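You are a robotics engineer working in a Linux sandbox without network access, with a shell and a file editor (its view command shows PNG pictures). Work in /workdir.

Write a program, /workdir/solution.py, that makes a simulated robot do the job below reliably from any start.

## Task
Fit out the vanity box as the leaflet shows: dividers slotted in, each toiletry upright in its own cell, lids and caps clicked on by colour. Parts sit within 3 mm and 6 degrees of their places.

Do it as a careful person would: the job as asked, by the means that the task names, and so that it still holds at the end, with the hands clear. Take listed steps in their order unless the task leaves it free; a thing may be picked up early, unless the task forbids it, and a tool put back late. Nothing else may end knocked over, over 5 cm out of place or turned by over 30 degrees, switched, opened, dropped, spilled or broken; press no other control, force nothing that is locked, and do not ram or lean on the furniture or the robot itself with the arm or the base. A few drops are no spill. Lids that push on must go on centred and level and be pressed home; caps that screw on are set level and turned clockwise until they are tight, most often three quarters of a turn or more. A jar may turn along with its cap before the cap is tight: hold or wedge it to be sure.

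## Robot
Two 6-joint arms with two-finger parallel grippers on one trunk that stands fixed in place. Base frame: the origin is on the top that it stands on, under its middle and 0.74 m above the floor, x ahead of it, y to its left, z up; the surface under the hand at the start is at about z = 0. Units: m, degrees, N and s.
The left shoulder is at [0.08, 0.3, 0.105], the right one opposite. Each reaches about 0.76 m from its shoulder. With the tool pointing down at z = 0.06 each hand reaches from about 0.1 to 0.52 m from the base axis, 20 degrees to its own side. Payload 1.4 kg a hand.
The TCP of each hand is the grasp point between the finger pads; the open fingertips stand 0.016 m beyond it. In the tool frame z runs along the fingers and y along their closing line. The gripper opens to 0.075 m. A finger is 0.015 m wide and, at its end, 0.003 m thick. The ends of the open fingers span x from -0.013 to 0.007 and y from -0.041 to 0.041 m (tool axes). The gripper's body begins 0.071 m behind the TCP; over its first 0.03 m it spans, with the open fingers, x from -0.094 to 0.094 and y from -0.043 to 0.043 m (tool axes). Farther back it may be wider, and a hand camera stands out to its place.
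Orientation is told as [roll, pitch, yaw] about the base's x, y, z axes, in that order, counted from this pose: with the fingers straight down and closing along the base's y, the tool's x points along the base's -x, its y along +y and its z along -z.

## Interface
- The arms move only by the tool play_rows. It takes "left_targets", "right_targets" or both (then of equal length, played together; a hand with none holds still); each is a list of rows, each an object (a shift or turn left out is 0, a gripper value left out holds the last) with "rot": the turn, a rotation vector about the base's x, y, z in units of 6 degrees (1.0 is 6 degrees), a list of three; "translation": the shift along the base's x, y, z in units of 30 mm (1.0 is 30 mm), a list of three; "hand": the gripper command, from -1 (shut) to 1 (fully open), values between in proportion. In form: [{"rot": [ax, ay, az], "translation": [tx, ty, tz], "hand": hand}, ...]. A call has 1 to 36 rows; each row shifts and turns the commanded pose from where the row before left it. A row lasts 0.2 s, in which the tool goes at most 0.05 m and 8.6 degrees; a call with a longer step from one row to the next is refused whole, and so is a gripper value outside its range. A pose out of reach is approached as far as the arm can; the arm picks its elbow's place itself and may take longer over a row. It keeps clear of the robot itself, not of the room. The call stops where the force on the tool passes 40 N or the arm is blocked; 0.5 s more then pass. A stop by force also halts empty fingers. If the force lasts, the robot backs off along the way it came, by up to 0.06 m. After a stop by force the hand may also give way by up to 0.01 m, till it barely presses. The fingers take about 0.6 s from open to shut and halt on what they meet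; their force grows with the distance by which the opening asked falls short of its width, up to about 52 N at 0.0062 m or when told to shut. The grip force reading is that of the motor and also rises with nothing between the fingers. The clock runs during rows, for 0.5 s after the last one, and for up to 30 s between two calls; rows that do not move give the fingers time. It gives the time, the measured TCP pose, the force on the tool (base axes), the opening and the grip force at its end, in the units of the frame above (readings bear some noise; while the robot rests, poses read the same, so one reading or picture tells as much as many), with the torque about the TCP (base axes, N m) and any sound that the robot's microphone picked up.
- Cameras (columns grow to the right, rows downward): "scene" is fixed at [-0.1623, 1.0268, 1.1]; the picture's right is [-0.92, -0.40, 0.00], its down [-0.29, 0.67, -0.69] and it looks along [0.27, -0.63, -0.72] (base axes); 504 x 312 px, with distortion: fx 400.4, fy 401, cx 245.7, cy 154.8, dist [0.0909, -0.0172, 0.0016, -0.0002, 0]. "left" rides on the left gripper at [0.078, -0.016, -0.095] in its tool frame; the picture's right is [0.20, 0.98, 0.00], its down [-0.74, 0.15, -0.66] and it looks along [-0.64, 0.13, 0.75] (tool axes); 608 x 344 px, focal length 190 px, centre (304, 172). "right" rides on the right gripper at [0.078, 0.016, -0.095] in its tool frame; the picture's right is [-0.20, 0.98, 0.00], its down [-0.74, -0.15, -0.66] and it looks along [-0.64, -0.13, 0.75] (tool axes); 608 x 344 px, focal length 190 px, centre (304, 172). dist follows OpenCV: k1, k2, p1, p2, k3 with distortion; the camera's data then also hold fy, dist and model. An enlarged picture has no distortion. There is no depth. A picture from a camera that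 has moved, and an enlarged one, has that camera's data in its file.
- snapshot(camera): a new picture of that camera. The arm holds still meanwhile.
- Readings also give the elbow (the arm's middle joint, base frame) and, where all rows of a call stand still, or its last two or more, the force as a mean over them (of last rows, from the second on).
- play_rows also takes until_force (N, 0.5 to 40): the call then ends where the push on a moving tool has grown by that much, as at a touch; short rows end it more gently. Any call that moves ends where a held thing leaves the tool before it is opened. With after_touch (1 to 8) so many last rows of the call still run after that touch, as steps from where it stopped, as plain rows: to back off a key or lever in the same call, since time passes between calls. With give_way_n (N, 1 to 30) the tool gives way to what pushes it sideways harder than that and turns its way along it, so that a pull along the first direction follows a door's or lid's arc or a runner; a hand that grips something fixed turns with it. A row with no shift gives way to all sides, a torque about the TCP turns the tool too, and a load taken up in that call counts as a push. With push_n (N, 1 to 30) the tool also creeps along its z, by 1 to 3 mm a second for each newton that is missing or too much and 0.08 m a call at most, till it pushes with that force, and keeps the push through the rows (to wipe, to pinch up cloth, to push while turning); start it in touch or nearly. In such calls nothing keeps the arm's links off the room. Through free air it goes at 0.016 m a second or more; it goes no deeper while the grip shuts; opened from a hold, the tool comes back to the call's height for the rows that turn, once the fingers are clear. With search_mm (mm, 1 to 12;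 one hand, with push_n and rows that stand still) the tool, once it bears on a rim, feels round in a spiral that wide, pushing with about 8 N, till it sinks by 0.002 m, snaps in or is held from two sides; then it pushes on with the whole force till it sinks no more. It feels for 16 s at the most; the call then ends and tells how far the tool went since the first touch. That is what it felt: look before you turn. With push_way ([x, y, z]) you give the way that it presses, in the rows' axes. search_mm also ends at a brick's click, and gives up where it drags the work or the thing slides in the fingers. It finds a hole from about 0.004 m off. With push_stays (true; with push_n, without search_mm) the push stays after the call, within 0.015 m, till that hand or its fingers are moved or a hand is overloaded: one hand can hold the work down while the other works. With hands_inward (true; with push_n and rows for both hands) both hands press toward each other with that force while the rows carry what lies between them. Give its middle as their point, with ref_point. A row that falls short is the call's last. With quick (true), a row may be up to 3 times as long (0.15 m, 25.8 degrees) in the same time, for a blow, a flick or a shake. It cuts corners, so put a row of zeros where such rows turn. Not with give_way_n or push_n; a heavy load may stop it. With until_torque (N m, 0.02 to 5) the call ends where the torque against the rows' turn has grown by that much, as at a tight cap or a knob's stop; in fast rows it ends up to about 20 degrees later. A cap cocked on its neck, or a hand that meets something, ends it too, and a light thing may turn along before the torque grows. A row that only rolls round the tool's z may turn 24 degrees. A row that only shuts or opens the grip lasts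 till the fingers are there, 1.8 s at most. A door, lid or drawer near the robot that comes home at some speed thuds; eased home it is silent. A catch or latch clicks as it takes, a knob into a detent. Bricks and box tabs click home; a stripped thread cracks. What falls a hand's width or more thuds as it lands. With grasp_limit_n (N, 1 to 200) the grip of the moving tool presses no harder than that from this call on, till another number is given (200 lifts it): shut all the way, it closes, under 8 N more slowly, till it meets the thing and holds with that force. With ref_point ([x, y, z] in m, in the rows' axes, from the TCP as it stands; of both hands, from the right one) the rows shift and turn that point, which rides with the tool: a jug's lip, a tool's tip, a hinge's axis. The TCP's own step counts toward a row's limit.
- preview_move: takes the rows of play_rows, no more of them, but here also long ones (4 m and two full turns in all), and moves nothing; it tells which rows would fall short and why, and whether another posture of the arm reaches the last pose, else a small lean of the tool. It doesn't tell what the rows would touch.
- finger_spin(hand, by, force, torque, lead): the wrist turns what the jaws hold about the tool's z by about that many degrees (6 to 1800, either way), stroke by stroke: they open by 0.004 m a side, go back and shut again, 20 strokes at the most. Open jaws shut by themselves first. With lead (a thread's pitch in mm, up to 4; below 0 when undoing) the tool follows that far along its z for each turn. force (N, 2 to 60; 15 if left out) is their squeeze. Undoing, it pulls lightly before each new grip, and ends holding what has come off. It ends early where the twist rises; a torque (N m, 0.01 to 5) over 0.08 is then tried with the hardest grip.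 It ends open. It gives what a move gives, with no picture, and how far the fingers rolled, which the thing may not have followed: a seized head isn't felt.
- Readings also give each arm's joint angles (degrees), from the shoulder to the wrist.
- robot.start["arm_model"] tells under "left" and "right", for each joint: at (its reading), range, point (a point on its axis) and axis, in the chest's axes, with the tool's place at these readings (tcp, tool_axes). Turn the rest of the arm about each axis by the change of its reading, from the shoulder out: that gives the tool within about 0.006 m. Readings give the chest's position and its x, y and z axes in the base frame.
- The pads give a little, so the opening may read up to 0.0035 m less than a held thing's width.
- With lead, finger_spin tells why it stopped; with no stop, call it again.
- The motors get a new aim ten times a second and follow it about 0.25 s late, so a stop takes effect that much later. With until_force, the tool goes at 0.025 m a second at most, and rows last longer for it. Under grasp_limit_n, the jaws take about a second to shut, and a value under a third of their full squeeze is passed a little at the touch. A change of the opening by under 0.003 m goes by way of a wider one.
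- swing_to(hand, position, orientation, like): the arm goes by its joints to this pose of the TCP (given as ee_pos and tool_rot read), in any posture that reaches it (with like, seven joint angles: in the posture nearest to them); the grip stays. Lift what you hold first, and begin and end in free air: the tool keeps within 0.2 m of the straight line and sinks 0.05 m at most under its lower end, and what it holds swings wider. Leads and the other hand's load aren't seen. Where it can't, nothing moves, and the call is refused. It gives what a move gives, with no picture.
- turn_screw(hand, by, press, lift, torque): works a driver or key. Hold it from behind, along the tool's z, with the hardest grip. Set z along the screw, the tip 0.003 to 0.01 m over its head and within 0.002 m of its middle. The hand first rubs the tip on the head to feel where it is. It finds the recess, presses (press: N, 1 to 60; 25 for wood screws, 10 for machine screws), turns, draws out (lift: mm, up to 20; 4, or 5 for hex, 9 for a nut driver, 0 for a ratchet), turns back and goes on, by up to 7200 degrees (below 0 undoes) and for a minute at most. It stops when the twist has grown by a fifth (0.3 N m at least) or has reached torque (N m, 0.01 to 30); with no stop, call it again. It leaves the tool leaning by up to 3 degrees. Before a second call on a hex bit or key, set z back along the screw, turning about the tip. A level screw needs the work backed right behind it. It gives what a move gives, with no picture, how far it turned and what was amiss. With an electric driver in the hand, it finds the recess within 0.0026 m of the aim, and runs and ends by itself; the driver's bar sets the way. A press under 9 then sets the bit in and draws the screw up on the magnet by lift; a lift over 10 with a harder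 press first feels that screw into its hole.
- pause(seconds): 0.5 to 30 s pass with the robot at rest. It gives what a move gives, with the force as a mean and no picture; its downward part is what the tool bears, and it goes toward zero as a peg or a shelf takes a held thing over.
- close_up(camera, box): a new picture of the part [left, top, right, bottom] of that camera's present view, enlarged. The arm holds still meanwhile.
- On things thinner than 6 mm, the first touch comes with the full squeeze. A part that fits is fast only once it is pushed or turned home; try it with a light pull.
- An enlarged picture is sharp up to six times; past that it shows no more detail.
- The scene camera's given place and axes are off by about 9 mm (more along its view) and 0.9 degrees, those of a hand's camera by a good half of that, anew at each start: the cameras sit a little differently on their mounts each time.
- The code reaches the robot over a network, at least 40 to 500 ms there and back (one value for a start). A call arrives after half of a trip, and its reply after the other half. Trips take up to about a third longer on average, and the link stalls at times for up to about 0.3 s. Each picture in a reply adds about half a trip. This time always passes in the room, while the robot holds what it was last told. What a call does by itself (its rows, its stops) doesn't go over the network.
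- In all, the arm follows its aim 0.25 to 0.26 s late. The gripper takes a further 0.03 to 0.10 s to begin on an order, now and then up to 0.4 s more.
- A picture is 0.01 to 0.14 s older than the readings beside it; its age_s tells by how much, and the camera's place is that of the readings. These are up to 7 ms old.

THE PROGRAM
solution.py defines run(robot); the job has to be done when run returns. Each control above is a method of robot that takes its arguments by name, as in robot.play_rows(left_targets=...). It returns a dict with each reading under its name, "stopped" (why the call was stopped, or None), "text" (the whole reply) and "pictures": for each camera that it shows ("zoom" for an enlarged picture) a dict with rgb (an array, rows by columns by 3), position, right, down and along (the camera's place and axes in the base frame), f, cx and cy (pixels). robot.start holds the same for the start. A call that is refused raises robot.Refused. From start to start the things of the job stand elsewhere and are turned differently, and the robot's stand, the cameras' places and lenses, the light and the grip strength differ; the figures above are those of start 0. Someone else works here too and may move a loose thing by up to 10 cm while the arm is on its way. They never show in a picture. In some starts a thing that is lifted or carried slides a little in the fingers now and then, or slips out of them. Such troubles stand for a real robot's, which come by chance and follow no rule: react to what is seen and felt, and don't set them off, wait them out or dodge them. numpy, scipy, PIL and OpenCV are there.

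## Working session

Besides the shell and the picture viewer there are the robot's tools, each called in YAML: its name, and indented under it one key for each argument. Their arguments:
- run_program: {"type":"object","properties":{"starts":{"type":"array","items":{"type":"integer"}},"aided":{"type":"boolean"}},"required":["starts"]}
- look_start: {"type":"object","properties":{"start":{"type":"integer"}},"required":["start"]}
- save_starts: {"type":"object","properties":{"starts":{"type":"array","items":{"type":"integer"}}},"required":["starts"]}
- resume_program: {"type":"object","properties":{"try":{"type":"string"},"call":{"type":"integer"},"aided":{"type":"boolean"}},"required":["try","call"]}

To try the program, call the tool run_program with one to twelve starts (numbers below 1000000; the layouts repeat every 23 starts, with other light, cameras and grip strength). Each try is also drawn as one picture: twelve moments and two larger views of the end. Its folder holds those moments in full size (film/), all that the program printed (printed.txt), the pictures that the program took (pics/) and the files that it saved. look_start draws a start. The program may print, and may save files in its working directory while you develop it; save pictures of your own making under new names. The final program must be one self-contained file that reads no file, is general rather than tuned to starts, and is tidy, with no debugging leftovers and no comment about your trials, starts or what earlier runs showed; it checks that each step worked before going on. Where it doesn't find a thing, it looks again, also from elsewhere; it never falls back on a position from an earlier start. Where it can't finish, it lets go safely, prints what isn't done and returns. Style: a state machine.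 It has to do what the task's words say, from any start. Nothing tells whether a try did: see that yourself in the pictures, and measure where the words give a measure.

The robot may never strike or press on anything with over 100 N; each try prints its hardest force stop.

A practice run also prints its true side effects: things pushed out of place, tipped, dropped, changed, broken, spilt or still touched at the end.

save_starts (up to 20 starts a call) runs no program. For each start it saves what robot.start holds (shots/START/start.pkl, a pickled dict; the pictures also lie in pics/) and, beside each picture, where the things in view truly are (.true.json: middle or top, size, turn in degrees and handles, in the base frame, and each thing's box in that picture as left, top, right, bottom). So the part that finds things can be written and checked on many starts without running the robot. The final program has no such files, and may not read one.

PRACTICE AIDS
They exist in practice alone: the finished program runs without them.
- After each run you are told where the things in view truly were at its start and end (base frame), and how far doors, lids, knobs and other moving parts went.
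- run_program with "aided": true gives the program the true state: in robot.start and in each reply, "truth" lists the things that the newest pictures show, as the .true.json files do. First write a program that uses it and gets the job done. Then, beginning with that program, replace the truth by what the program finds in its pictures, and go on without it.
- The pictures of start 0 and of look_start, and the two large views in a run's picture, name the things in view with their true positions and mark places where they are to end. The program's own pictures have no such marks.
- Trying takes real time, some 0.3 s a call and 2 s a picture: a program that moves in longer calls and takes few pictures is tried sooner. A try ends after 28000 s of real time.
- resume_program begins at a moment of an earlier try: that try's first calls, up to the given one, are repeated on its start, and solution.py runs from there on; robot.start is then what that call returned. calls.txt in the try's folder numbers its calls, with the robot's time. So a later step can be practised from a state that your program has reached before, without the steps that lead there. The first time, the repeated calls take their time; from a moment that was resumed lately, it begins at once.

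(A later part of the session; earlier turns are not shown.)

```bash
cd /workdir && cat src/d_shapes.py src/e_view.py
```

```text
# ---------------------------------------------------------------- the box and its parts (mm; origin in the middle of the foot)

FLOOR, RIM = 10.0, 46.0
COLUMN, ROW = 63.0, 57.0


def box_shape():
    inner, wall, pitch = (92, 83), (96, 87), (COLUMN, ROW)
    solids = [cuboid((-wall[0], wall[0]), (-wall[1], wall[1]), (0, FLOOR - 0.1), "wood"),
              cuboid((-inner[0], inner[0]), (-inner[1], inner[1]), (1, FLOOR), "felt")]
    for s in (-1, 1):
        solids.append(cuboid((s * wall[0], s * 104), (-95, 95), (0, RIM), "wood"))
        solids.append(cuboid((-wall[0], wall[0]), (s * wall[1], s * 95), (0, RIM), "wood"))
        for axis, piece in itertools.product((0, 1), (0, 1, 2)):
            corners = []
            for z, slot in ((FLOOR - 0.1, 6), (RIM - 6.5, 6), (RIM, 9.6)):
                end, a, b = wall[1 - axis], (pitch[1 - axis] - slot) / 2, (pitch[1 - axis] + slot) / 2
                ranges = [(s * inner[axis], s * wall[axis]), ((-end, -b), (-a, a), (b, end))[piece]]
                corners.append(cuboid(ranges[axis], ranges[1 - axis], (z,), "wood")[0])
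            solids.append((np.vstack(corners), "wood"))
    return Blocks(solids)


def divider_shape(length, pitch, notches_up):
    notched, whole = ((17, 34), (0, 17)) if notches_up else ((0, 17), (17, 34))
    end, a, b = length / 2, pitch / 2 - 3, pitch / 2 + 3
    return Blocks([cuboid((-end, end), (-2.5, 2.5), whole, "ply")]
                  + [cuboid(span, (-2.5, 2.5), notched, "ply") for span in ((-end, -b), (-a, a), (b, end))])


def turned_shape(*bands):
    """A Lathe from its outline, foot first, as (radius, height, paint from there on); both ends are bevelled."""
    (foot, _, paint), (top, height, top_paint) = bands[0], bands[-1]
    return Lathe([(0, 0, paint), (foot - 1.5, 0, paint), (foot, 1.5, paint), *bands[1:-1],
                  (top, height - 1.3, bands[-2][2]), (top - 1.3, height, top_paint), (0, height, None)])


def bottle_shape(paint, height, collar, neck):
    shoulder, neck_foot = height - 24, height - 11
    return turned_shape((21.5, 0, paint), (21.5, 0.38 * shoulder, "label"), (21.5, 0.94 * shoulder, paint),
                        (21.5, shoulder, paint), (collar, neck_foot, paint), (neck, neck_foot, "white"),
                        (neck, height, "white"))


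def pot_shape(paint, filling, radius):
    return Lathe([(0, 0, paint), (radius - 1.5, 0, paint), (radius, 1.5, paint), (radius, 12, "label"),
                  (radius, 43.5, paint), (radius, 46.5, paint), (radius - 3.6, 46.5, paint), (radius - 3.6, 53.7, paint),
                  (radius - 4.9, 55, paint), (radius - 6, 55, filling), (0, 55, None)])


def cover_shape(paint, radius, height, bore, depth):
    return Lathe([(0, depth, paint), (bore, depth, paint), (bore, 0, paint), (radius, 0, paint),
                  (radius, height - 1.5, paint), (radius - 1.5, height, paint), (0, height, None)])


class Part(Thing):
    """A thing that goes into the box.

    kind is "divider", "round", "carton" or "cover"; home is its pose in the box's frame, or for a cover in that of
    its host; band is the range of heights (mm) at which the fingers can hold it. Where only the print tells its top from
    its foot, lettering holds points (columns, rows, 3) that are printed on while those opposite in height are blank.
    shunned lists the arms and poses of their hands with which handling it went wrong, missed_at the points at which
    it was thought to be but could not be taken.
    """

    def __init__(self, name, kind, shape, paint, home, band, host=None, lettering=None):
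        super().__init__(name, shape, None, paint)
        self.kind, self.home, self.band, self.host = kind, home, band, host
        self.lettering, self.top_known = lettering, lettering is None
        self.round = isinstance(shape, Lathe)
        self.size = shape.bounds[1] - shape.bounds[0]
        self.weight = {"divider": 0.15, "cover": 0.05}.get(kind, 0.8)
        self.cover, self.placed, self.lost, self.attempts = None, False, False, 0
        self.shunned, self.missed_at = [], []
        if host:
            host.cover = self
        rolls = (0, 90) if kind == "carton" else (0,)
        self.rests = [UPRIGHT] + [(tilt, play, roll) for roll in rolls for tilt, play in ((90, 0), (45, 35))]
        self.rests += [(180, 0, 0)] * (kind != "carton") + [(160, 15, 0)] * (kind == "cover")

    @property
    def leeway(self):
        """How far from its place it may be found and still be left there: the more work it has cost, the farther."""
        return min(1.4 + 0.25 * (self.attempts + 2 * bool(self.cover and self.cover.placed)), 2.7) * MM

    def reversed(self, T):
        """The pose T with top and foot exchanged."""
        return T @ pose(2 * self.middle, spin(0, np.pi))

    def wear_cover(self):
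        """Once its cover is on, the two are one solid."""
        seat = self.cover.home[2, 3] / MM
        top = [(r, seat + z, paint) for r, z, paint in self.cover.shape.profile[3:]]
        body = [node for node in self.shape.profile if node[1] < seat - 0.1]
        self.shape, self.cover.T = Lathe(body + top), None
        self.middle, self.reach, self.size = np.mean(self.shape.bounds, 0), self.shape.reach, np.ptp(self.shape.bounds, axis=0)
        if top[0][0] == body[-1][0]:
            self.band = (self.band[0], top[-1][1])


def leaflet_parts():
    """The parts in the leaflet's order. The box's front is at its -y; columns and rows count from the middle cell."""
    def cell(column, row, yaw=0):
        return flat_pose(column * COLUMN * MM, row * ROW * MM, yaw * DEG, FLOOR * MM)

    def cover(name, host, shape, seat):
        return Part(name, "cover", shape, host.paint, pose(seat * MM * EZ), (0, shape.bounds[1][2] / MM), host)

    def lettering(columns, low, high):
        return np.array([[(x, y, z) for z in np.arange(low, high)] for x, y in columns]) * MM

    def carton(name, paint, height, column):
        stripes = [cuboid((-24.8, 24.8), (-21.55, 21.55), (z - 1.8, z + 1.8), "any") for z in (4, height - 4)]
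        shape = Blocks([cuboid((-25, 25), (-21.5, 21.5), (0, height), paint)] + stripes)
        columns = itertools.product(np.r_[-20:-14, 15:21], (-21.5, 21.5))
        return Part(name, "carton", shape, paint, cell(column, 0), (10, height), None, lettering(columns, 0.64 * height - 6, 0.64 * height + 6))

    long, short = divider_shape(191, COLUMN, True), divider_shape(173, ROW, False)
    dividers = [Part("long divider", "divider", long, "ply", cell(0, s / 2), (14, 34)) for s in (1, -1)]
    dividers += [Part("short divider", "divider", short, "ply", cell(s / 2, 0, 90), (14, 34)) for s in (-1, 1)]
    rose = Part("rose water bottle", "round", bottle_shape("pink", 84, 12, 8), "pink", cell(-1, 1), (15, 60))
    oil = Part("hair oil bottle", "round", bottle_shape("green", 94, 13, 9.5), "green", cell(0, 1), (15, 70))
    talc = Part("talc tin", "round", turned_shape((22.5, 0, "yellow"), (22.5, 86, "yellow"), (16.3, 94, "yellow"),
                                                  (14, 94, "steel"), (14, 102, "steel")), "yellow", cell(1, 1), (20, 86))
    caps = [cover("hair oil cap", oil, cover_shape("green", 13.3, 19, 10.5, 13), 83),
            cover("rose water cap", rose, cover_shape("pink", 11.8, 19, 9, 13), 73)]
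    tub_shape = turned_shape((22, 0, "white"), (22, 69.5, "white"), (23, 69.5, "white"), (23, 79, "white"))
    tub = Part("cotton bud tub", "round", tub_shape, "white", cell(-1, 0), (15, 68), None,
               lettering(22 * spin(2, np.arange(0, 360, 5) * DEG)[:, :2, 0], 48, 67))
    cartons = [carton("sandal soap carton", "orange", 66, 0), carton("henna carton", "purple", 76, 1)]
    pots, lids = [], []
    for column, name, paint, filling, radius in ((-1, "cold cream", "blue", "snow", 23.5), (0, "balm", "red", "balm", 21.5),
                                                 (1, "face clay", "black", "clay", 22.5)):
        pots.append(Part(name + " pot", "round", pot_shape(paint, filling, radius), paint, cell(column, -1), (12, 46.5)))
        pots[-1].cues = [paint, filling]
        lids.append(cover(name + " lid", pots[-1], cover_shape(paint, radius, 13, radius - 3, 9), 46.5))
    return dividers + [rose, oil, talc] + caps + [tub] + cartons + pots + lids


# ---------------------------------------------------------------- what else stands on the table (mm)

BOARD_TOP = 8.0
RACK_SLOTS = (-130, -80, -30, 20)


def board_shape(with_rails):
    rails = [cuboid((x + s * 3, x + s * 7), (-90, 90), (BOARD_TOP, 18), "any") for x in RACK_SLOTS for s in (-1, 1)]
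    return Blocks([cuboid((-160, 160), (-135, 135), (0, BOARD_TOP), "board")] + rails * with_rails)


def leaflet_shape():
    """A sheet that leans back on a prop."""
    def prism(outline, half_width, paint):
        return np.array([(x, y, z) for x, z in outline for y in (-half_width, half_width)]) * MM, paint

    return Blocks([prism(((0, 7), (149, 264), (152, 262), (3, 5)), 210, "paper"),
                   prism(((2, 0), (150, 258), (200, 0)), 195, "any")])


def slab(name, x, y, z):
    return Thing(name, Blocks([cuboid(x, y, z, "any")]), np.eye(4))


def post(x, y, radius, height):
    return Thing("stand", Lathe([(0, 0, "any"), (radius, 0, "any"), (radius, height, "any"), (0, height, None)]), flat_pose(x, y))


# ---------------------------------------------------------------- the robot's own shape (mm, in the tool's frame)

# A finger, level by level: z, its far and near edge in x, its inner and outer face in y from the pad.
FINGER_LEVELS = np.array([(16, -4.1, 7, 0, 2.6), (3, -15, 7.4, 0, 4.7), (-12, -27.2, 7.5, 0.6, 7.2),
                          (-35, -47.6, 8.4, 1.9, 15.8), (-50, -71.3, 6.3, 4.1, 24.4), (-61, -94, 5.6, 3, 26.2)])
FINGERS = {s: Blocks([(np.array([(x, s * y, z) for z, far, near, *ys in pair for x in (far, near) for y in ys]) * MM, "black")
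                      for pair in zip(FINGER_LEVELS, FINGER_LEVELS[1:])]) for s in (-1, 1)}
SLIDES = {s: Blocks([cuboid((-44, 7), (s * 26, -s * 42), (-68, -59), "any")]) for s in (-1, 1)}
PALM = Blocks([cuboid((-85, 9), (-44, 44), (-83, -62), "any"), cuboid((-72, -14), (-30, 30), (-190, -83), "any")])
FINGERTIP = np.array([(x, 0, FINGER_LEVELS[0, 0]) for x in FINGER_LEVELS[0, 1:3]]) * MM
WIDEST = 0.075


def hand_things(side, T, width):
    """The fingers, then the rest of the hand that its own camera sees."""
    jaws = {s: T @ pose(s * width / 2 * EY) for s in (-1, 1)}
    return ([Thing("finger", FINGERS[s], jaws[s]) for s in (-1, 1)]
            + [Thing("slide", SLIDES[SIDES[side]], jaws[SIDES[side]]), Thing("palm", PALM, T)])


@lru_cache(maxsize=None)
def hand_balls(side, width_mm):
    """Centres and radii of balls that cover the hand; on the fingers they are mere points."""
    balls = []
    for z in (16, 12, 8, 4, 0, -4, -8, -12, -17, -22, -28, -35, -42, -50, -56, -61, -68):
        far, near, inner, outer = (np.interp(-z, -FINGER_LEVELS[:, 0], FINGER_LEVELS[:, k]) for k in range(1, 5))
        section = [(x, outer) for x in np.linspace(far, near, int((near - far) / (6 - z / 8)) + 2)]
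        section += [(x, inner) for x in np.linspace(far, near, 3)]
        balls += [(x, s * (width_mm / 2 + y), z, 0) for x, y in section for s in (-1, 1)]
    balls += [(-90, s * (width_mm / 2 + y), -61, 8) for y in (8, 21) for s in (-1, 1)]
    balls += [(x, y, -70, 14) for x in np.linspace(-76, -4, 5) for y in np.linspace(-32, 32, 5)]
    balls += [(-44, 0, z, 32) for z in (-105, -135, -165)]
    balls += [(x, -SIDES[side] * 9, -116, 12) for x in (0, 20, 40, 60)] + [(86, -SIDES[side] * 18, -104, 20)]
    balls = np.array(balls) * MM
    return balls[:, :3], balls[:, 3]
# ---------------------------------------------------------------- pictures and the fitting of shapes to them

def project(X, f, centre):
    """The pixels of points in a camera's frame; far outside the picture for those behind it."""
    return np.where(X[..., 2:] > 5 * MM, f * X[..., :2] / np.maximum(X[..., 2:], MM) + centre, -1e4)


class View:
    """A picture with its camera's pose T (x right, y down, z along the sight).

    riders are the things that move with the camera, in its frame; robot is the rest of the robot as it stood.
    """

    def __init__(self, rgb, f, centre, T, white):
        self.rgb, self.f, self.centre, self.T = rgb, f, np.asarray(centre, float), T
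        self.size = np.array(rgb.shape[1::-1])
        self.soft = cv2.GaussianBlur(np.float32(rgb), (0, 0), 0.7)
        self.riders, self.robot = [], []
        self.balance(white)

    def balance(self, white):
        self.white, self.likes, self.half = np.asarray(white, np.float32), {}, None

    @property
    def hiders(self):
        return [thing.at(self.T @ thing.T) for thing in self.riders] + self.robot

    @property
    def eye(self):
        return self.T[:3, 3]

    def local(self, points):
        return (points - self.eye) @ self.T[:3, :3]

    def project(self, points):
        return project(self.local(points), self.f, self.centre)

    def inside(self, uv, border=0):
        return ((uv >= border) & (uv <= self.size - 1 - border)).all(-1)

    def rays(self, uv):
        xy = (np.asarray(uv, float) - self.centre) / self.f
        return unit(np.concatenate([xy, np.ones_like(xy[..., :1])], -1)) @ self.T[:3, :3].T

    def on_level(self, uv, z):
        """Where the sight through pixels meets the height z."""
        rays = self.rays(uv)
        return self.eye + rays * (z - self.eye[2]) / np.minimum(rays[..., 2:], -0.02)

    @cached_property
    def palette(self):
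        """The picture's colours, and for each pixel which of them it has."""
        shifts = np.array([16, 8, 0])
        codes, index = np.unique(np.rint(self.soft).astype(int) @ (1 << shifts), return_inverse=True)
        return np.float32(codes[:, None] >> shifts & 255), np.int32(index).reshape(self.soft.shape[:2])

    def like(self, paint, at=...):
        """How well the pixels at (rows, columns) suit a paint."""
        colours, index = self.palette
        if paint not in self.likes:
            self.likes[paint] = likeness(tones(colours, self.white), paint)
        return self.likes[paint][index[at]]

    def coarser(self, halvings):
        """The same view with fewer pixels."""
        if not halvings:
            return self
        if self.half is None:
            w, h = self.size // 2
            rgb = cv2.resize(np.float32(self.rgb[:2 * h, :2 * w]), (w, h), interpolation=cv2.INTER_AREA)
            self.half = View(rgb, self.f / 2, (self.centre - 0.5) / 2, self.T, self.white)
        self.half.T = self.T
        return self.half.coarser(halvings - 1)


def sample(image, uv):
    uv = np.asarray(uv, np.float32)
    grid = uv.reshape(len(uv), -1, 2)
    out = cv2.remap(image, grid, None, cv2.INTER_LINEAR, borderMode=cv2.BORDER_REPLICATE)
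    return out.reshape(uv.shape[:-1] + image.shape[2:])


def expected_edges(view, thing, world, most=260):
    """Points on the thing's visible edges: place, pixel, direction across, paints on either side; and the edges' length."""
    lines = apply(thing.T, thing.shape.lines(apply(inv(thing.T), view.eye)))
    pieces = np.ceil(norm(lines[:, 1] - lines[:, 0]) / (8 * MM) + 1e-9).astype(int)
    line = np.repeat(np.arange(len(lines)), pieces)
    step = ((lines[:, 1] - lines[:, 0]) / pieces[:, None])[line]
    starts = lines[line, 0] + step * (np.arange(len(line)) - np.repeat(np.cumsum(pieces) - pieces, pieces))[:, None]
    a, b = view.project(starts), view.project(starts + step)
    lengths = np.where(view.inside(a, -20) & view.inside(b, -20), norm(b - a), 0)
    ends = np.cumsum(lengths)
    gap = max(2.5, ends[-1] / (4 * most))
    marks = np.arange(gap / 2, ends[-1], gap)
    k = np.searchsorted(ends, marks)
    points = starts[k] + step[k] * (1 - (ends[k] - marks) / lengths[k])[:, None]
    uv, across = view.project(points), unit(b - a)[k, ::-1] * [1, -1]
    keep = view.inside(uv, 3)
    if keep.any():
        keep[keep] = cast(world, view.eye, view.rays(uv[keep]))[1] > norm(points[keep] - view.eye) - 1.5 * MM
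    points, uv, across = points[keep], uv[keep], across[keep]
    if not len(points):
        return points, uv, across, np.zeros((0, 2), int), 0.0
    beside = uv[:, None] + across[:, None] * np.array([-2.2, -0.6, 0.6, 2.2])[:, None]
    which, depth, normal, paint = (x.reshape((len(uv), 4) + x.shape[1:])
                                   for x in cast(world, view.eye, view.rays(beside.reshape(-1, 2))))
    depth = np.minimum(depth, 9)
    own = (which[:, 1:3] == world.index(thing)).any(1)
    edge = ((paint[:, 1] != paint[:, 2]) | (np.sum(normal[:, 1] * normal[:, 2], 1) < 0.8)
            | (np.abs(depth[:, 1] - depth[:, 2]) > 0.08 * depth[:, 1]))
    clean = (paint[:, 0] == paint[:, 1]) & (paint[:, 2] == paint[:, 3])
    labels = (paint[:, 1:3] == PAINT["label"]).any(1) & (which[:, 1] == which[:, 2])
    keep = np.flatnonzero(own & edge & clean & ~labels)
    length, keep = gap * len(keep), keep[np.linspace(0, len(keep) - 1, min(most, len(keep))).astype(int)]
    return points[keep], uv[keep], across[keep], paint[keep][:, 1:3], length


def seen_edges(view, uv, across, paints, reach):
    """Up to three edges in the picture across each expected one: their offsets in pixels and their merits."""
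    t = np.arange(-reach - 3, reach + 3.1, 0.5)
    path = uv[:, None] + across[:, None] * t[:, None]
    along = (across[:, ::-1] * [1, -1])[:, None]
    colour = sum(sample(view.soft, path + k * along) for k in (-1.2, 0, 1.2)) / (3 * view.white)
    change = norm(colour[:, 2:] - colour[:, :-2])[:, 3:-3]
    level = colour.mean(2)[:, 4:-4]
    sides = np.ones((2, 2) + change.shape)
    tone = tones(colour, np.ones(3))
    for side in (0, 1):
        for paint in np.unique(paints[:, side]):
            rows = paints[:, side] == paint
            like = likeness(tone[rows], PAINT_NAMES[paint], dulled=True)
            sides[side, 0, rows], sides[side, 1, rows] = like[:, :-8], like[:, 8:]
    suits = (0.14 + 0.92 * sides[0, 0]) * (0.14 + 0.92 * sides[1, 1])
    vague = np.array([PAINTS[name] is None for name in PAINT_NAMES])[paints]
    suits *= np.where(vague[:, 1:] & ~vague[:, :1], 1 - 0.75 * sides[0, 1], 1)
    suits *= np.where(vague[:, :1] & ~vague[:, 1:], 1 - 0.75 * sides[1, 0], 1)
    contrast = (change / (0.035 + 0.06 * level)) ** 2
    merit = (suits * contrast / (1 + contrast))[:, 1:-1]
    before, here, after = change[:, :-2], change[:, 1:-1], change[:, 2:]
    merit = np.where((here > before) & (here >= after) & view.inside(path[:, 5:-5], 1), merit, 0)
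    offset = t[5:-5] + 0.25 * np.clip((before - after) / np.minimum(before - 2 * here + after, -1e-9), -1, 1)
    best = np.argsort(-merit, 1)[:, :3]
    return np.take_along_axis(offset, best, 1), np.take_along_axis(merit, best, 1)


def firmness(shift, turn, frame=np.eye(4)):
    """The information matrix of a pose known to so many mm and degrees (one number, or one for each axis of a frame)."""
    axes = np.kron(np.eye(2), frame[:3, :3])
    return axes @ np.diag(np.r_[np.ones(3) * shift * MM, np.ones(3) * turn * DEG] ** -2.0) @ axes.T


def stages_for(view, thing, error):
    """The stages of a fit that begins up to so many mm off."""
    pixels = error * MM * view.f / norm(thing.centre - view.eye)
    halvings = int(np.clip(np.ceil(np.log2(pixels / 6)), 0, 3))
    return [(halvings, 7)] + [(h, 5) for h in range(halvings, -1, -1)] + [(0, 2.5)]


SCATTER = np.random.default_rng(0).normal(size=(20, 60))


class Fit:
    """Moves cameras and things until the things' edges lie on those in the pictures.

    free maps a view or a thing to the firmness of its present pose; marks are things that stay put.
    Each stage tells how often the pictures are halved and how many pixels away an edge is sought.
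    For each thing, length then tells how many pixels of edge should show, and share how much of that does.
    """

    def __init__(self, views, world, free, marks=(), stages=((1, 7), (0, 5), (0, 2.5))):
        self.views, self.world, self.movers = views, world, list(free)
        self.things = [m for m in self.movers if m not in views] + list(marks)
        self.guess = [m.T for m in self.movers]
        self.prior = block_diag(*free.values())
        self.gained, self.share, self.length = 0 * self.prior, {}, {}
        for halvings, reach in stages:
            self.step(halvings, reach)

    def slopes(self, view, focal, thing, points, across):
        """How the movers' twists shift the points across their edges, in pixels."""
        X = view.local(points)
        push = focal / X[:, 2:] * np.c_[across, -np.sum(across * X[:, :2], 1) / X[:, 2]] @ view.T[:3, :3].T
        J = np.zeros((len(points), len(self.prior)))
        for i, mover in enumerate(self.movers):
            if mover is view or mover is thing:
                J[:, 6 * i:6 * i + 6] = (1 if mover is thing else -1) * np.c_[push, np.cross(points - mover.T[:3, 3], push)]
        return J

    def step(self, halvings, reach):
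        found = []
        self.share, self.length = dict.fromkeys(self.things, 0.0), dict.fromkeys(self.things, 0.0)
        for view in self.views:
            coarse, world = view.coarser(halvings), view.hiders + self.world
            for i, thing in enumerate(self.things):
                points, uv, across, paints, length = expected_edges(coarse, thing, world)
                self.length[thing] += length
                if len(uv):
                    blur = np.hypot(0.5, 0.15 * MM * coarse.f / norm(points - view.eye))
                    worth = min(1, 40 / len(uv)) / blur ** 2
                    found.append((self.slopes(view, coarse.f, thing, points, across), np.full(len(uv), i), worth)
                                 + seen_edges(coarse, uv, across, paints, reach))
        if not found:
            return
        J, owner, worth, offset, merit = (np.concatenate(x) for x in zip(*found))
        strayed = np.concatenate([twist_to(guess, m.T) for guess, m in zip(self.guess, self.movers)])

        def improved(moves, widths):
            for width in widths:
                weight = merit * np.exp(-0.5 * ((offset - (moves @ J.T)[..., None]) / width) ** 2)
                total = weight.sum(2, keepdims=True) + 0.12
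                weight *= worth[:, None] / total / max(1.0, width / 1.5) ** 2
                gained = J.T @ (J * weight.sum(2)[..., None])
                gain = np.log(total[..., 0]) @ worth * width ** 2 - 0.5 * np.sum((moves + strayed) @ self.prior * (moves + strayed), 1)
                moves = np.linalg.solve(gained + self.prior, ((weight * offset).sum(2) @ J - self.prior @ strayed)[..., None])[..., 0]
            return moves[gain.argmax()], gained[gain.argmax()]

        narrow = max(0.6, reach / 6)
        move, self.gained = improved(np.zeros((1, len(self.prior))), np.geomspace(reach * 0.7, narrow, 9))
        if reach > 3:
            scatter = np.linalg.cholesky(np.linalg.inv(J.T @ J / len(J) * len(move) / (0.4 * reach) ** 2 + self.prior))
            starts = np.vstack([move, 0 * move, move + SCATTER[:, :len(move)] @ scatter.T])
            move, self.gained = improved(starts, narrow * np.array([1.8, 1.4, 1.2, 1, 1, 1]))
        for i, mover in enumerate(self.movers):
            mover.T = nudged(mover.T, move[6 * i:6 * i + 6])
        close = np.abs(offset - (J @ move)[:, None]) < 1.1
        matched = np.minimum((merit * close).max(1) / 0.3, 1)
        for i, thing in enumerate(self.things):
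            if self.length[thing]:
                self.share[thing] = matched[owner == i].mean()

    def doubt(self, mover):
        """The covariance of a mover's twist."""
        i = 6 * self.movers.index(mover)
        return np.linalg.inv(self.gained + self.prior)[i:i + 6, i:i + 6]
```

```bash
cd /workdir && cat src/g_arm.py src/f_kinematics.py
```

```text
# ---------------------------------------------------------------- the arms

class Trouble(Exception):
    """A step did not go as planned."""


class OutOfBounds(Trouble):
    """The robot would not make a move in full, so it was not begun."""


class BoxLost(Trouble):
    """The box does not show where it was."""


class Link:
    """The connection to the robot: its arms, its latest readings, the covers heard to snap on, and the pose each hand was last told."""

    def __init__(self, robot):
        self.robot, self.reading, self.snaps = robot, dict(robot.start), 0
        self.aims = {side: self.measured(side) for side in SIDES}
        self.arms = [Arm(self, side) for side in SIDES]

    def measured(self, side):
        R = Rotation.from_euler("xyz", self.reading[side + "_tool_rot"], degrees=True).as_matrix()
        return pose(self.reading[side + "_ee_pos"], R @ DOWN)

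    def call(self, control, **arguments):
        reply = getattr(self.robot, control)(**arguments)
        self.reading.update(reply)
        heard = str(reply.get("heard"))
        self.snaps += ("snap" in heard or "click" in heard) - ("pop" in heard)
        return reply

    def play(self, arm, rows, aim, **options):
        """Plays rows that end at an aim, and returns why the robot stopped (None if it did not).

        A stop sets both aims to where the hands are. After a row that falls short, the aim can only be guessed.
        """
        lead = twist_to(self.measured(arm.side), self.aims[arm.side])
        reply = self.call("play_rows", **{arm.side + "_targets": rows}, **options)
        self.aims[arm.side] = aim
        if reply["stopped"] or "now the measured one" in reply["text"]:
            for each in self.arms:
                self.aims[each.side], each.drift = self.measured(each.side), np.zeros(6)
        elif arm.side + " hand out of reach" in reply["text"]:
            self.aims[arm.side], arm.astray = nudged(self.measured(arm.side), lead), True
        return reply["stopped"]


def in_steps(poses):
    """The poses, with more between those that are too far apart for one row."""
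    steps = [poses[0]]
    for start, end in zip(poses, poses[1:]):
        twist = twist_to(start, end)
        count = int(max(norm(twist[:3]) / 0.048, norm(twist[3:]) / (8.3 * DEG))) + 1
        steps += [nudged(start, twist * k / count) for k in range(1, count + 1)]
    return np.array(steps)


def rows_for(poses):
    return [{"translation": (step[:3] / 0.03).tolist(), "rot": (step[3:] / (6 * DEG)).tolist()}
            for step in twist_to(poses[:-1], poses[1:])]


def camera_pose(picture):
    axes = np.array([picture["right"], picture["down"], picture["along"]]).T
    return pose(picture["position"], Rotation.from_matrix(axes).as_matrix())


# How far a joint trails its aim: unloaded, and for each N m that it bears.
FRICTION = np.array([0.24, 0.22, 0.19, 0.52, 0.42, 0.36]) * DEG
LOAD_FRICTION = np.array([0, 0.07, 0.07, 0.07, 0.3, 0]) * DEG
PRESLIDE = 0.1 * DEG
STIFFNESS = np.array([80, 80, 80, 10, 10, 10])  # N m for each radian that a joint is held off its aim
LEVEL = np.array([1, 1, 0.4])  # in placing things, height matters less than the rest
SUBSETS = np.array(list(itertools.product((0.0, 1.0), repeat=6)))

# What calibration finds for an arm: the joints' offsets, their give per N m, and the twists of its foot and camera.
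OFFSET, GIVE, FOOT, MOUNT = (slice(k, k + 6) for k in range(0, 24, 6))
USUAL_ERRORS = np.r_[np.zeros(6), np.array([0, 0.05, 0.2, 0.3, 1, 0]) * DEG, np.zeros(12)]
ERROR_SPREAD = np.r_[[2.5 * DEG] * 6, np.array([0.01, 0.06, 0.12, 0.3, 0.7, 0.01]) * DEG,
                     [6 * MM] * 3, 0.8 * DEG, 0.8 * DEG, 0.01 * DEG, [5 * MM] * 3, [0.5 * DEG] * 3]


class Arm:
    """One arm. Postures are true joint angles; the motors' readings differ from them by the calibrated errors."""

    def __init__(self, link, side):
        self.link, self.side = link, side
        picture = link.reading["pictures"][side]
        self.given_mount = inv(link.measured(side)) @ camera_pose(picture)
        self.focal, self.centre = picture["f"], np.array([picture["cx"], picture["cy"]]) - 0.5
        self.size = np.array(picture["rgb"].shape[1::-1])
        self.errors, self.white = USUAL_ERRORS.copy(), np.full(3, 140.0)
        self.held, self.hold, self.drift, self.astray = None, None, np.zeros(6), False

    # -- where it is

    def slack(self, motors, errors):
        return errors[OFFSET] + errors[GIVE] * weight_torques(self.side, motors)

    def foot(self, errors):
        stand = pose(shoulder_axis(self.side))
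        return nudged(stand, errors[FOOT]) @ inv(stand)

    def camera_for(self, motors, errors):
        hand = self.foot(errors) @ forward(self.side, motors + self.slack(motors, errors))
        return hand @ nudged(self.given_mount, errors[MOUNT])

    @property
    def base(self):
        return self.foot(self.errors)

    @property
    def mount(self):
        return nudged(self.given_mount, self.errors[MOUNT])

    @property
    def motors(self):
        return inverse(self.side, self.link.measured(self.side))

    @property
    def posture(self):
        return self.posture_at(self.motors)

    @property
    def hand(self):
        return self.hand_at(self.posture)

    @property
    def width(self):
        return self.link.reading[self.side + "_width"]

    def posture_at(self, motors):
        return motors + self.slack(motors, self.errors)

    def hand_at(self, q):
        return self.base @ forward(self.side, q)

    def posture_for(self, T):
        return inverse(self.side, inv(self.base) @ T)

    def motors_for(self, q):
        return q - self.slack(q - self.slack(q, self.errors), self.errors)

    def room(self, q):
        return joint_room(self.motors_for(q))

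    def way_up(self, hand):
        """The way up from a pose of the hand: plumb with a load, else within the plane of the fingers."""
        return EZ if self.held else way_out(hand)

    def limbs(self, q, margin=0.0):
        return Thing("arm", Balls(apply(self.base, link_balls(self.side, q)), LINK_RADII + margin * LINK_MARGINS), np.eye(4))

    def body(self, q, width, margin=0.0):
        """The arm as an obstacle."""
        centres, radii = hand_balls(self.side, round(width / MM))
        hand = Thing("hand", Balls(centres[radii > 0], radii[radii > 0] + margin), self.hand_at(q))
        return [self.limbs(q, margin), hand] + hand_things(self.side, hand.T, width)[:2]

    # -- moving

    def send(self, aims, opening=None, **options):
        """Plays the joints' aims, one a row; longer moves are first put to the robot, which may find them out of bounds."""
        poses = [nudged(T, -self.drift) for T in forward(self.side, np.clip(aims, JOINT_LOW, JOINT_HIGH))]
        poses = in_steps([self.link.aims[self.side]] + poses)
        if len(poses) > 5:
            keys = np.unique(np.linspace(0, len(poses) - 1, 37).round().astype(int))
            verdict = self.link.robot.preview_move(**{self.side + "_targets": rows_for(poses[keys])})["text"]
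            if "fall short" in verdict:
                say("preview", self.side, verdict[verdict.find("(row"):][:90], len(keys))  # dev
                raise OutOfBounds("the robot would not get there")
        for first in range(0, len(poses) - 1, 36):
            batch = poses[first:first + 37]
            self.play(rows_for(batch), batch[-1], opening, **options)
            if norm(twist_to(self.link.aims[self.side], batch[-1])[:3]) > 0.03:
                raise Trouble("the robot did not get there")

    def play(self, rows, aim, opening=None, **options):
        if opening is not None:
            rows[0]["hand"] = float(np.clip(2 * opening / WIDEST - 1, -1, 1))
        stopped = self.link.play(self, rows, aim, **options)
        if self.held:
            self.held.T = self.hand @ self.hold
        if stopped:
            raise Trouble(stopped)

    def friction(self, motors):
        return FRICTION + LOAD_FRICTION * np.abs(weight_torques(self.side, motors))

    def give(self, motors, point, force):
        """How far the joints' aims must lie beyond them for a point in the tool's frame to bear down with so many N."""
        points, axes, T = chain(self.side, motors)
        return np.sum(np.cross(apply(T, point)[..., None, :] - points, -force * EZ) * axes, -1) / STIFFNESS

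    def bearing(self, motors):
        """The aims at which the joints, without friction, would stay as they are under the load in the hand."""
        return motors + (self.give(motors, apply(self.hold, self.held.middle), -self.held.weight) if self.held else 0)

    @property
    def aims(self):
        aims = inverse(self.side, nudged(self.link.aims[self.side], self.drift))
        return self.motors if np.isnan(aims).any() else aims

    @property
    def lead(self):
        """How far each joint's aim is ahead of it."""
        return self.aims - self.bearing(self.motors)

    def draw(self, postures, **options):
        """Draws the joints through postures, one a row, with their aims ahead by as much as friction holds them back.

        The robot's aim drifts a little from what it is told; afterwards the joints' lag shows by how much.
        """
        path = np.vstack([self.motors, self.motors_for(np.array(postures))])
        frictions = self.friction(path)
        leads = [np.clip(self.lead, -frictions[0], frictions[0])]
        for step, friction in zip(np.diff(path, axis=0), frictions[1:]):
            leads.append(np.sign(step) * friction + (leads[-1] - np.sign(step) * friction) * np.exp(-np.abs(step) / PRESLIDE))
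        self.send(self.bearing(path[1:]) + leads[1:], **options)
        lead, friction, moved = leads[-1], frictions[-1], self.motors - path[0]
        slid = (np.abs(lead) > 0.8 * friction) & ((moved * np.sign(lead) > 1.5 * PRESLIDE) | (np.ptp(path, axis=0) > 2 * DEG))
        lag = np.where(slid, lead, np.clip(self.lead, -friction, friction))
        drift = twist_to(self.link.aims[self.side], forward(self.side, self.bearing(self.motors) + lag))
        self.drift = drift / max(1, norm(drift[:3]) / (14 * MM), norm(drift[3:]) / (3.5 * DEG))
        if len(postures) > 1: LINES.append(f"      drift {self.side[0]} {(drift * U6).round(1)} {self.held.name if self.held else ''} z{np.sign(forward(self.side, path[-1])[2, 3] - forward(self.side, path[max(0, len(path) - 4)])[2, 3])} q3 {self.motors[2] / DEG:.0f}")  # dev
        if norm(forward(self.side, self.motors)[:3, 3] - forward(self.side, path[-1])[:3, 3]) > 22 * MM:
            self.astray = True
            raise Trouble("something holds the hand back")

    def paced(self, postures, speeds):
        """One posture a row along a path; speeds are the shares of full speed between its postures."""
        postures = np.array(postures)
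        steps = twist_to(forward(self.side, postures[:-1]), forward(self.side, postures[1:]))
        rows = np.max([norm(steps[:, :3]) / 0.04, norm(steps[:, 3:]) / (6.5 * DEG),
                       np.abs(np.diff(postures, axis=0)).max(1) / (8 * DEG)], 0) / speeds
        marks = np.r_[0, np.cumsum(rows + 1e-9)]
        pace = np.r_[0.4, 0.75, np.ones(max(0, int(np.ceil(marks[-1] - 2.2)))), 0.7, 0.35] if marks[-1] > 1 else np.ones(1)
        times = np.cumsum(pace) / pace.sum() * marks[-1]
        return np.array([np.interp(times, marks, joint) for joint in postures.T]).T

    def follow(self, postures, speeds=1.0, **options):
        """Goes along a path that begins where the arm is."""
        rows = self.paced([self.posture, *postures], speeds)
        self.draw([*rows, rows[-1]], **options)

    def line_to(self, T):
        """Postures along the straight line to a pose."""
        start = self.hand
        twist = twist_to(start, T)
        count = int(max(norm(twist[:3]) / (8 * MM), norm(twist[3:]) / (3 * DEG))) + 1
        postures = self.posture_for(np.array([nudged(start, twist * k / count) for k in range(1, count + 1)]))
        if self.room(postures).min() < -0.5 * DEG:
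            raise Trouble("a pose is out of reach")
        return postures

    def glide(self, T, speed=0.4, **options):
        """Moves straight to a pose."""
        self.follow(self.line_to(T), speed, **options)

    def miss(self, T, points):
        """How far the worst of some points, given in the tool's frame, is from where the pose T would put it."""
        return norm((apply(self.hand, points) - apply(T, points)) * LEVEL).max()

    def nudge(self, T, points):
        """A step toward a pose close by. A joint that moves lands a little off, so only those move that are worth it."""
        arms = apply(self.hand, points) - self.hand[:3, 3]
        twists = np.kron(np.eye(2), self.base[:3, :3]) @ jacobian(self.side, self.posture)
        J = ((twists[:3].T[:, None] + np.cross(twists[3:].T[:, None], arms)) * LEVEL).reshape(6, -1).T
        wanted, options = ((apply(T, points) - apply(self.hand, points)) * LEVEL).ravel(), []
        friction, lead = self.friction(self.motors), self.lead
        for moving in SUBSETS:
            A = J * moving
            step = np.linalg.solve(A.T @ A + len(points) * (0.3 * MM / DEG) ** 2 * np.eye(6), A.T @ wanted)
            scatter = moving * (0.03 * DEG + 0.12 * np.abs(np.sign(step) * friction - lead))
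            options.append((np.sum((A @ step - wanted) ** 2) + np.sum((J * scatter) ** 2), step))
        return min(options, key=lambda each: each[0])[1]

    def settle(self, T, points, tolerance=0.8 * MM, tries=6):
        """Works the joints toward a pose nearby until the points are within the tolerance."""
        for _ in range(tries):
            if self.miss(T, points) < tolerance:
                return
            if self.miss(T, points) > 10 * MM:
                self.glide(T)
            else:
                self.draw([self.posture + self.nudge(T, points)])

    def press(self, T, point, force):
        """Keeps the hand at a pose while a point in the tool's frame bears down with so many N."""
        motors = self.motors_for(self.posture_for(T))
        give, friction = self.give(motors, point, force), self.friction(motors)
        self.send(np.linspace(self.aims, motors + give + np.clip(give, -friction, friction), 4)[1:])

    def relax(self):
        """Stops pushing, wherever the hand is."""
        if (np.abs(self.lead) > 1.5 * self.friction(self.motors)).any():
            self.send(self.motors[None])

    def swing_up(self):
        """Lifts the hand a little by its joints, after which its aim is known."""
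        T = forward(self.side, rise(self, self.motors, 0.02, self.way_up(self.hand))[-1])
        angles = Rotation.from_matrix(T[:3, :3] @ DOWN).as_euler("xyz", degrees=True)
        reply = self.link.call("swing_to", hand=self.side, position=T[:3, 3].tolist(), orientation=angles.tolist(),
                               like=self.link.reading[self.side + "_joint angles"])
        self.link.aims[self.side], self.drift, self.astray = self.link.measured(self.side) if reply["stopped"] else T, np.zeros(6), False
        if self.held:
            self.held.T = self.hand @ self.hold

    def open_to(self, width, **options):
        self.play([{}], self.link.aims[self.side], width, **options)

    # -- seeing

    def look(self, points=None):
        """A picture from the hand's camera, enlarged round the points if there are any."""
        T, box = self.hand @ self.mount, None
        if points is not None:
            uv = np.clip(project(apply(inv(T), points), self.focal, self.centre), 0, self.size)
            half = min(0.5, max(0.1, ((np.ptp(uv, axis=0) / 2 + 12) / self.size).max())) * self.size
            middle = np.clip((uv.min(0) + uv.max(0)) / 2, half, self.size - half)
            if half[0] < 0.45 * self.size[0]:
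                box = [int(x) for x in np.r_[middle - half, middle + half]]
        if box:
            picture = self.link.call("close_up", camera=self.side, box=box)["pictures"]["zoom"]
        else:
            picture = self.link.call("snapshot", camera=self.side)["pictures"][self.side]
        return Shot(picture, self, None if points is None else norm(points.mean(0) - T[:3, 3]))


FINEST = 0.33 * MM


class Shot(View):
    """A view from a hand, with the readings at which it was taken; at the given distance it is no finer than is of use."""

    def __init__(self, picture, arm, distance=None):
        scale = np.clip(np.round(8 * distance / FINEST / picture["f"]) / 8, 0.25, 1) if distance else 1
        rgb = cv2.resize(picture["rgb"], None, fx=scale, fy=scale, interpolation=cv2.INTER_AREA)
        super().__init__(rgb, scale * picture["f"], scale * np.array([picture["cx"], picture["cy"]]) - 0.5, None, arm.white)
        self.arm, self.stance = arm, {each: (each.motors, each.width) for each in arm.link.arms}
        self.place()

    def place(self):
        """Works out where the camera and the robot were, by the present calibration."""
        self.robot = []
        for arm, (motors, width) in self.stance.items():
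            q = arm.posture_at(motors)
            if arm is self.arm:
                self.T, self.riders = arm.hand_at(q) @ arm.mount, hand_things(arm.side, inv(arm.mount), width)
            self.robot += [arm.limbs(q)] if arm is self.arm else arm.body(q, width)
# ---------------------------------------------------------------- the arms' kinematics (radians)

UPPER_ARM, FOREARM, ELBOW_KINK, WRIST_LINK = 0.264, 0.2522, 13.76 * DEG, 0.074
TCP_FROM_WRIST = np.array([0.044, 0.0, 0.1653])
JOINT_LOW = np.array([-148, -88, 2, -88, 2, -118]) * DEG
JOINT_HIGH = np.array([173, 118, 175, 88, 178, 118]) * DEG
DOWN = np.diag([-1.0, 1.0, -1.0])


def shoulder_axis(side):
    return np.array([0.06, 0.3 * SIDES[side], 0.105])


def chain(side, q):
    """For joint angles (..., 6): a point on each joint's axis, the axes, and the tool's pose."""
    s, q = SIDES[side], np.asarray(q, float)
    base = spin(2, -s * q[..., 0])
    upper, fore = base @ spin(1, q[..., 1]), base @ spin(1, q[..., 1] + q[..., 2] - ELBOW_KINK)
    link = base @ spin(1, q[..., 1:4].sum(-1))
    R = link @ spin(0, -s * (q[..., 4] - np.pi / 2)) @ spin(2, -s * q[..., 5])
    root = shoulder_axis(side) + 0 * base[..., 0]
    shoulder = root + 0.02 * base[..., 0]
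    elbow = shoulder + UPPER_ARM * upper[..., 2]
    knuckle = elbow + FOREARM * fore[..., 2]
    wrist = knuckle + WRIST_LINK * link[..., 2]
    T = pose(wrist + R @ TCP_FROM_WRIST, R)
    axes = [-s * base[..., 2], base[..., 1], base[..., 1], base[..., 1], -s * link[..., 0], -s * R[..., 2]]
    return np.stack([root, shoulder, elbow, knuckle, wrist, wrist], -2), np.stack(axes, -2), T


def forward(side, q):
    return chain(side, q)[2]


def inverse(side, T):
    """Joint angles for tool poses (..., 4, 4); NaN where the arm is too short."""
    s, R = SIDES[side], T[..., :3, :3]
    wrist = T[..., :3, 3] - R @ TCP_FROM_WRIST - shoulder_axis(side)
    bearing = np.arctan2(wrist[..., 1], wrist[..., 0])
    local = spin(2, -bearing) @ R
    pitch = np.arctan2(local[..., 0, 2], local[..., 2, 2]) % (2 * np.pi)
    roll = -np.arcsin(np.clip(local[..., 1, 2], -1, 1))
    rest = spin(0, -roll) @ spin(1, -pitch) @ local
    u = np.hypot(wrist[..., 0], wrist[..., 1]) - 0.02 - WRIST_LINK * np.sin(pitch)
    v = wrist[..., 2] - WRIST_LINK * np.cos(pitch)
    cos = (u * u + v * v - UPPER_ARM ** 2 - FOREARM ** 2) / (2 * UPPER_ARM * FOREARM)
    bend = np.arccos(np.where(np.abs(cos) <= 1, cos, np.nan))
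    lift = np.arctan2(u, v) - np.arctan2(FOREARM * np.sin(bend), UPPER_ARM + FOREARM * np.cos(bend))
    return np.stack([-s * bearing, lift, bend + ELBOW_KINK, pitch - lift - bend - ELBOW_KINK,
                     np.pi / 2 - s * roll, -s * np.arctan2(rest[..., 1, 0], rest[..., 0, 0])], -1)


def joint_room(q):
    """How far the joints are from their ends, the elbow from straight and the wrist from the first axis.

    It is an angle, below zero where there is no such posture.
    """
    bend = q[..., 2] - ELBOW_KINK
    out = UPPER_ARM * np.sin(q[..., 1]) + FOREARM * np.sin(q[..., 1] + bend) + WRIST_LINK * np.sin(q[..., 1:4].sum(-1))
    ends = np.minimum(q - JOINT_LOW, JOINT_HIGH - q).min(-1)
    return np.nan_to_num(np.min([ends, bend - 20 * DEG, (out - 0.03) / 0.25], 0), nan=-1.0)


def jacobian(side, q):
    """The tool's twist for a turn of each joint."""
    points, axes, T = chain(side, q)
    return np.c_[np.cross(axes, T[:3, 3] - points), axes].T


def weight_torques(side, q):
    """Roughly what the arm's own weight asks of each joint, in N m."""
    points, axes, T = chain(side, q)
    masses = [(1, 1.5, (points[..., 1, :] + points[..., 2, :]) / 2), (2, 1.0, (points[..., 2, :] + points[..., 3, :]) / 2),
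              (3, 0.8, points[..., 4, :]), (5, 0.75, T[..., :3, 3] + T[..., :3, :3] @ [-0.04, 0, -0.09])]
    torque = np.zeros(np.shape(q))
    for last, mass, at in masses:
        lever = np.cross(at[..., None, :] - points, -9.81 * mass * EZ)
        torque[..., :last + 1] += np.sum(lever * axes, -1)[..., :last + 1]
    return torque


LINK_RADII = np.array([42] + [36] * 5 + [42, 36] + [30] * 4 + [38, 36, 34, 34]) * MM
LINK_MARGINS = np.array([1] * 7 + [2.2] * 9)  # the robot keeps the other arm farthest from the forearm and the wrist


def link_balls(side, q):
    """Centres (..., 16, 3) of balls of LINK_RADII that cover the arm from the shoulder to the wrist."""
    points, axes, _ = chain(side, q)
    shoulder, elbow, knuckle, wrist = (points[..., k, :] for k in (1, 2, 3, 4))
    bend = elbow + 0.06 * unit(np.cross(knuckle - elbow, axes[..., 2, :]))
    outward = SIDES[side] * axes[..., 4, :]
    balls = [shoulder + (elbow - shoulder) * k / 6 for k in range(7)] + [bend + (knuckle - bend) * k / 5 for k in range(6)]
    return np.stack(balls + [wrist, wrist + 0.04 * outward, wrist + 0.07 * outward], -2)
```

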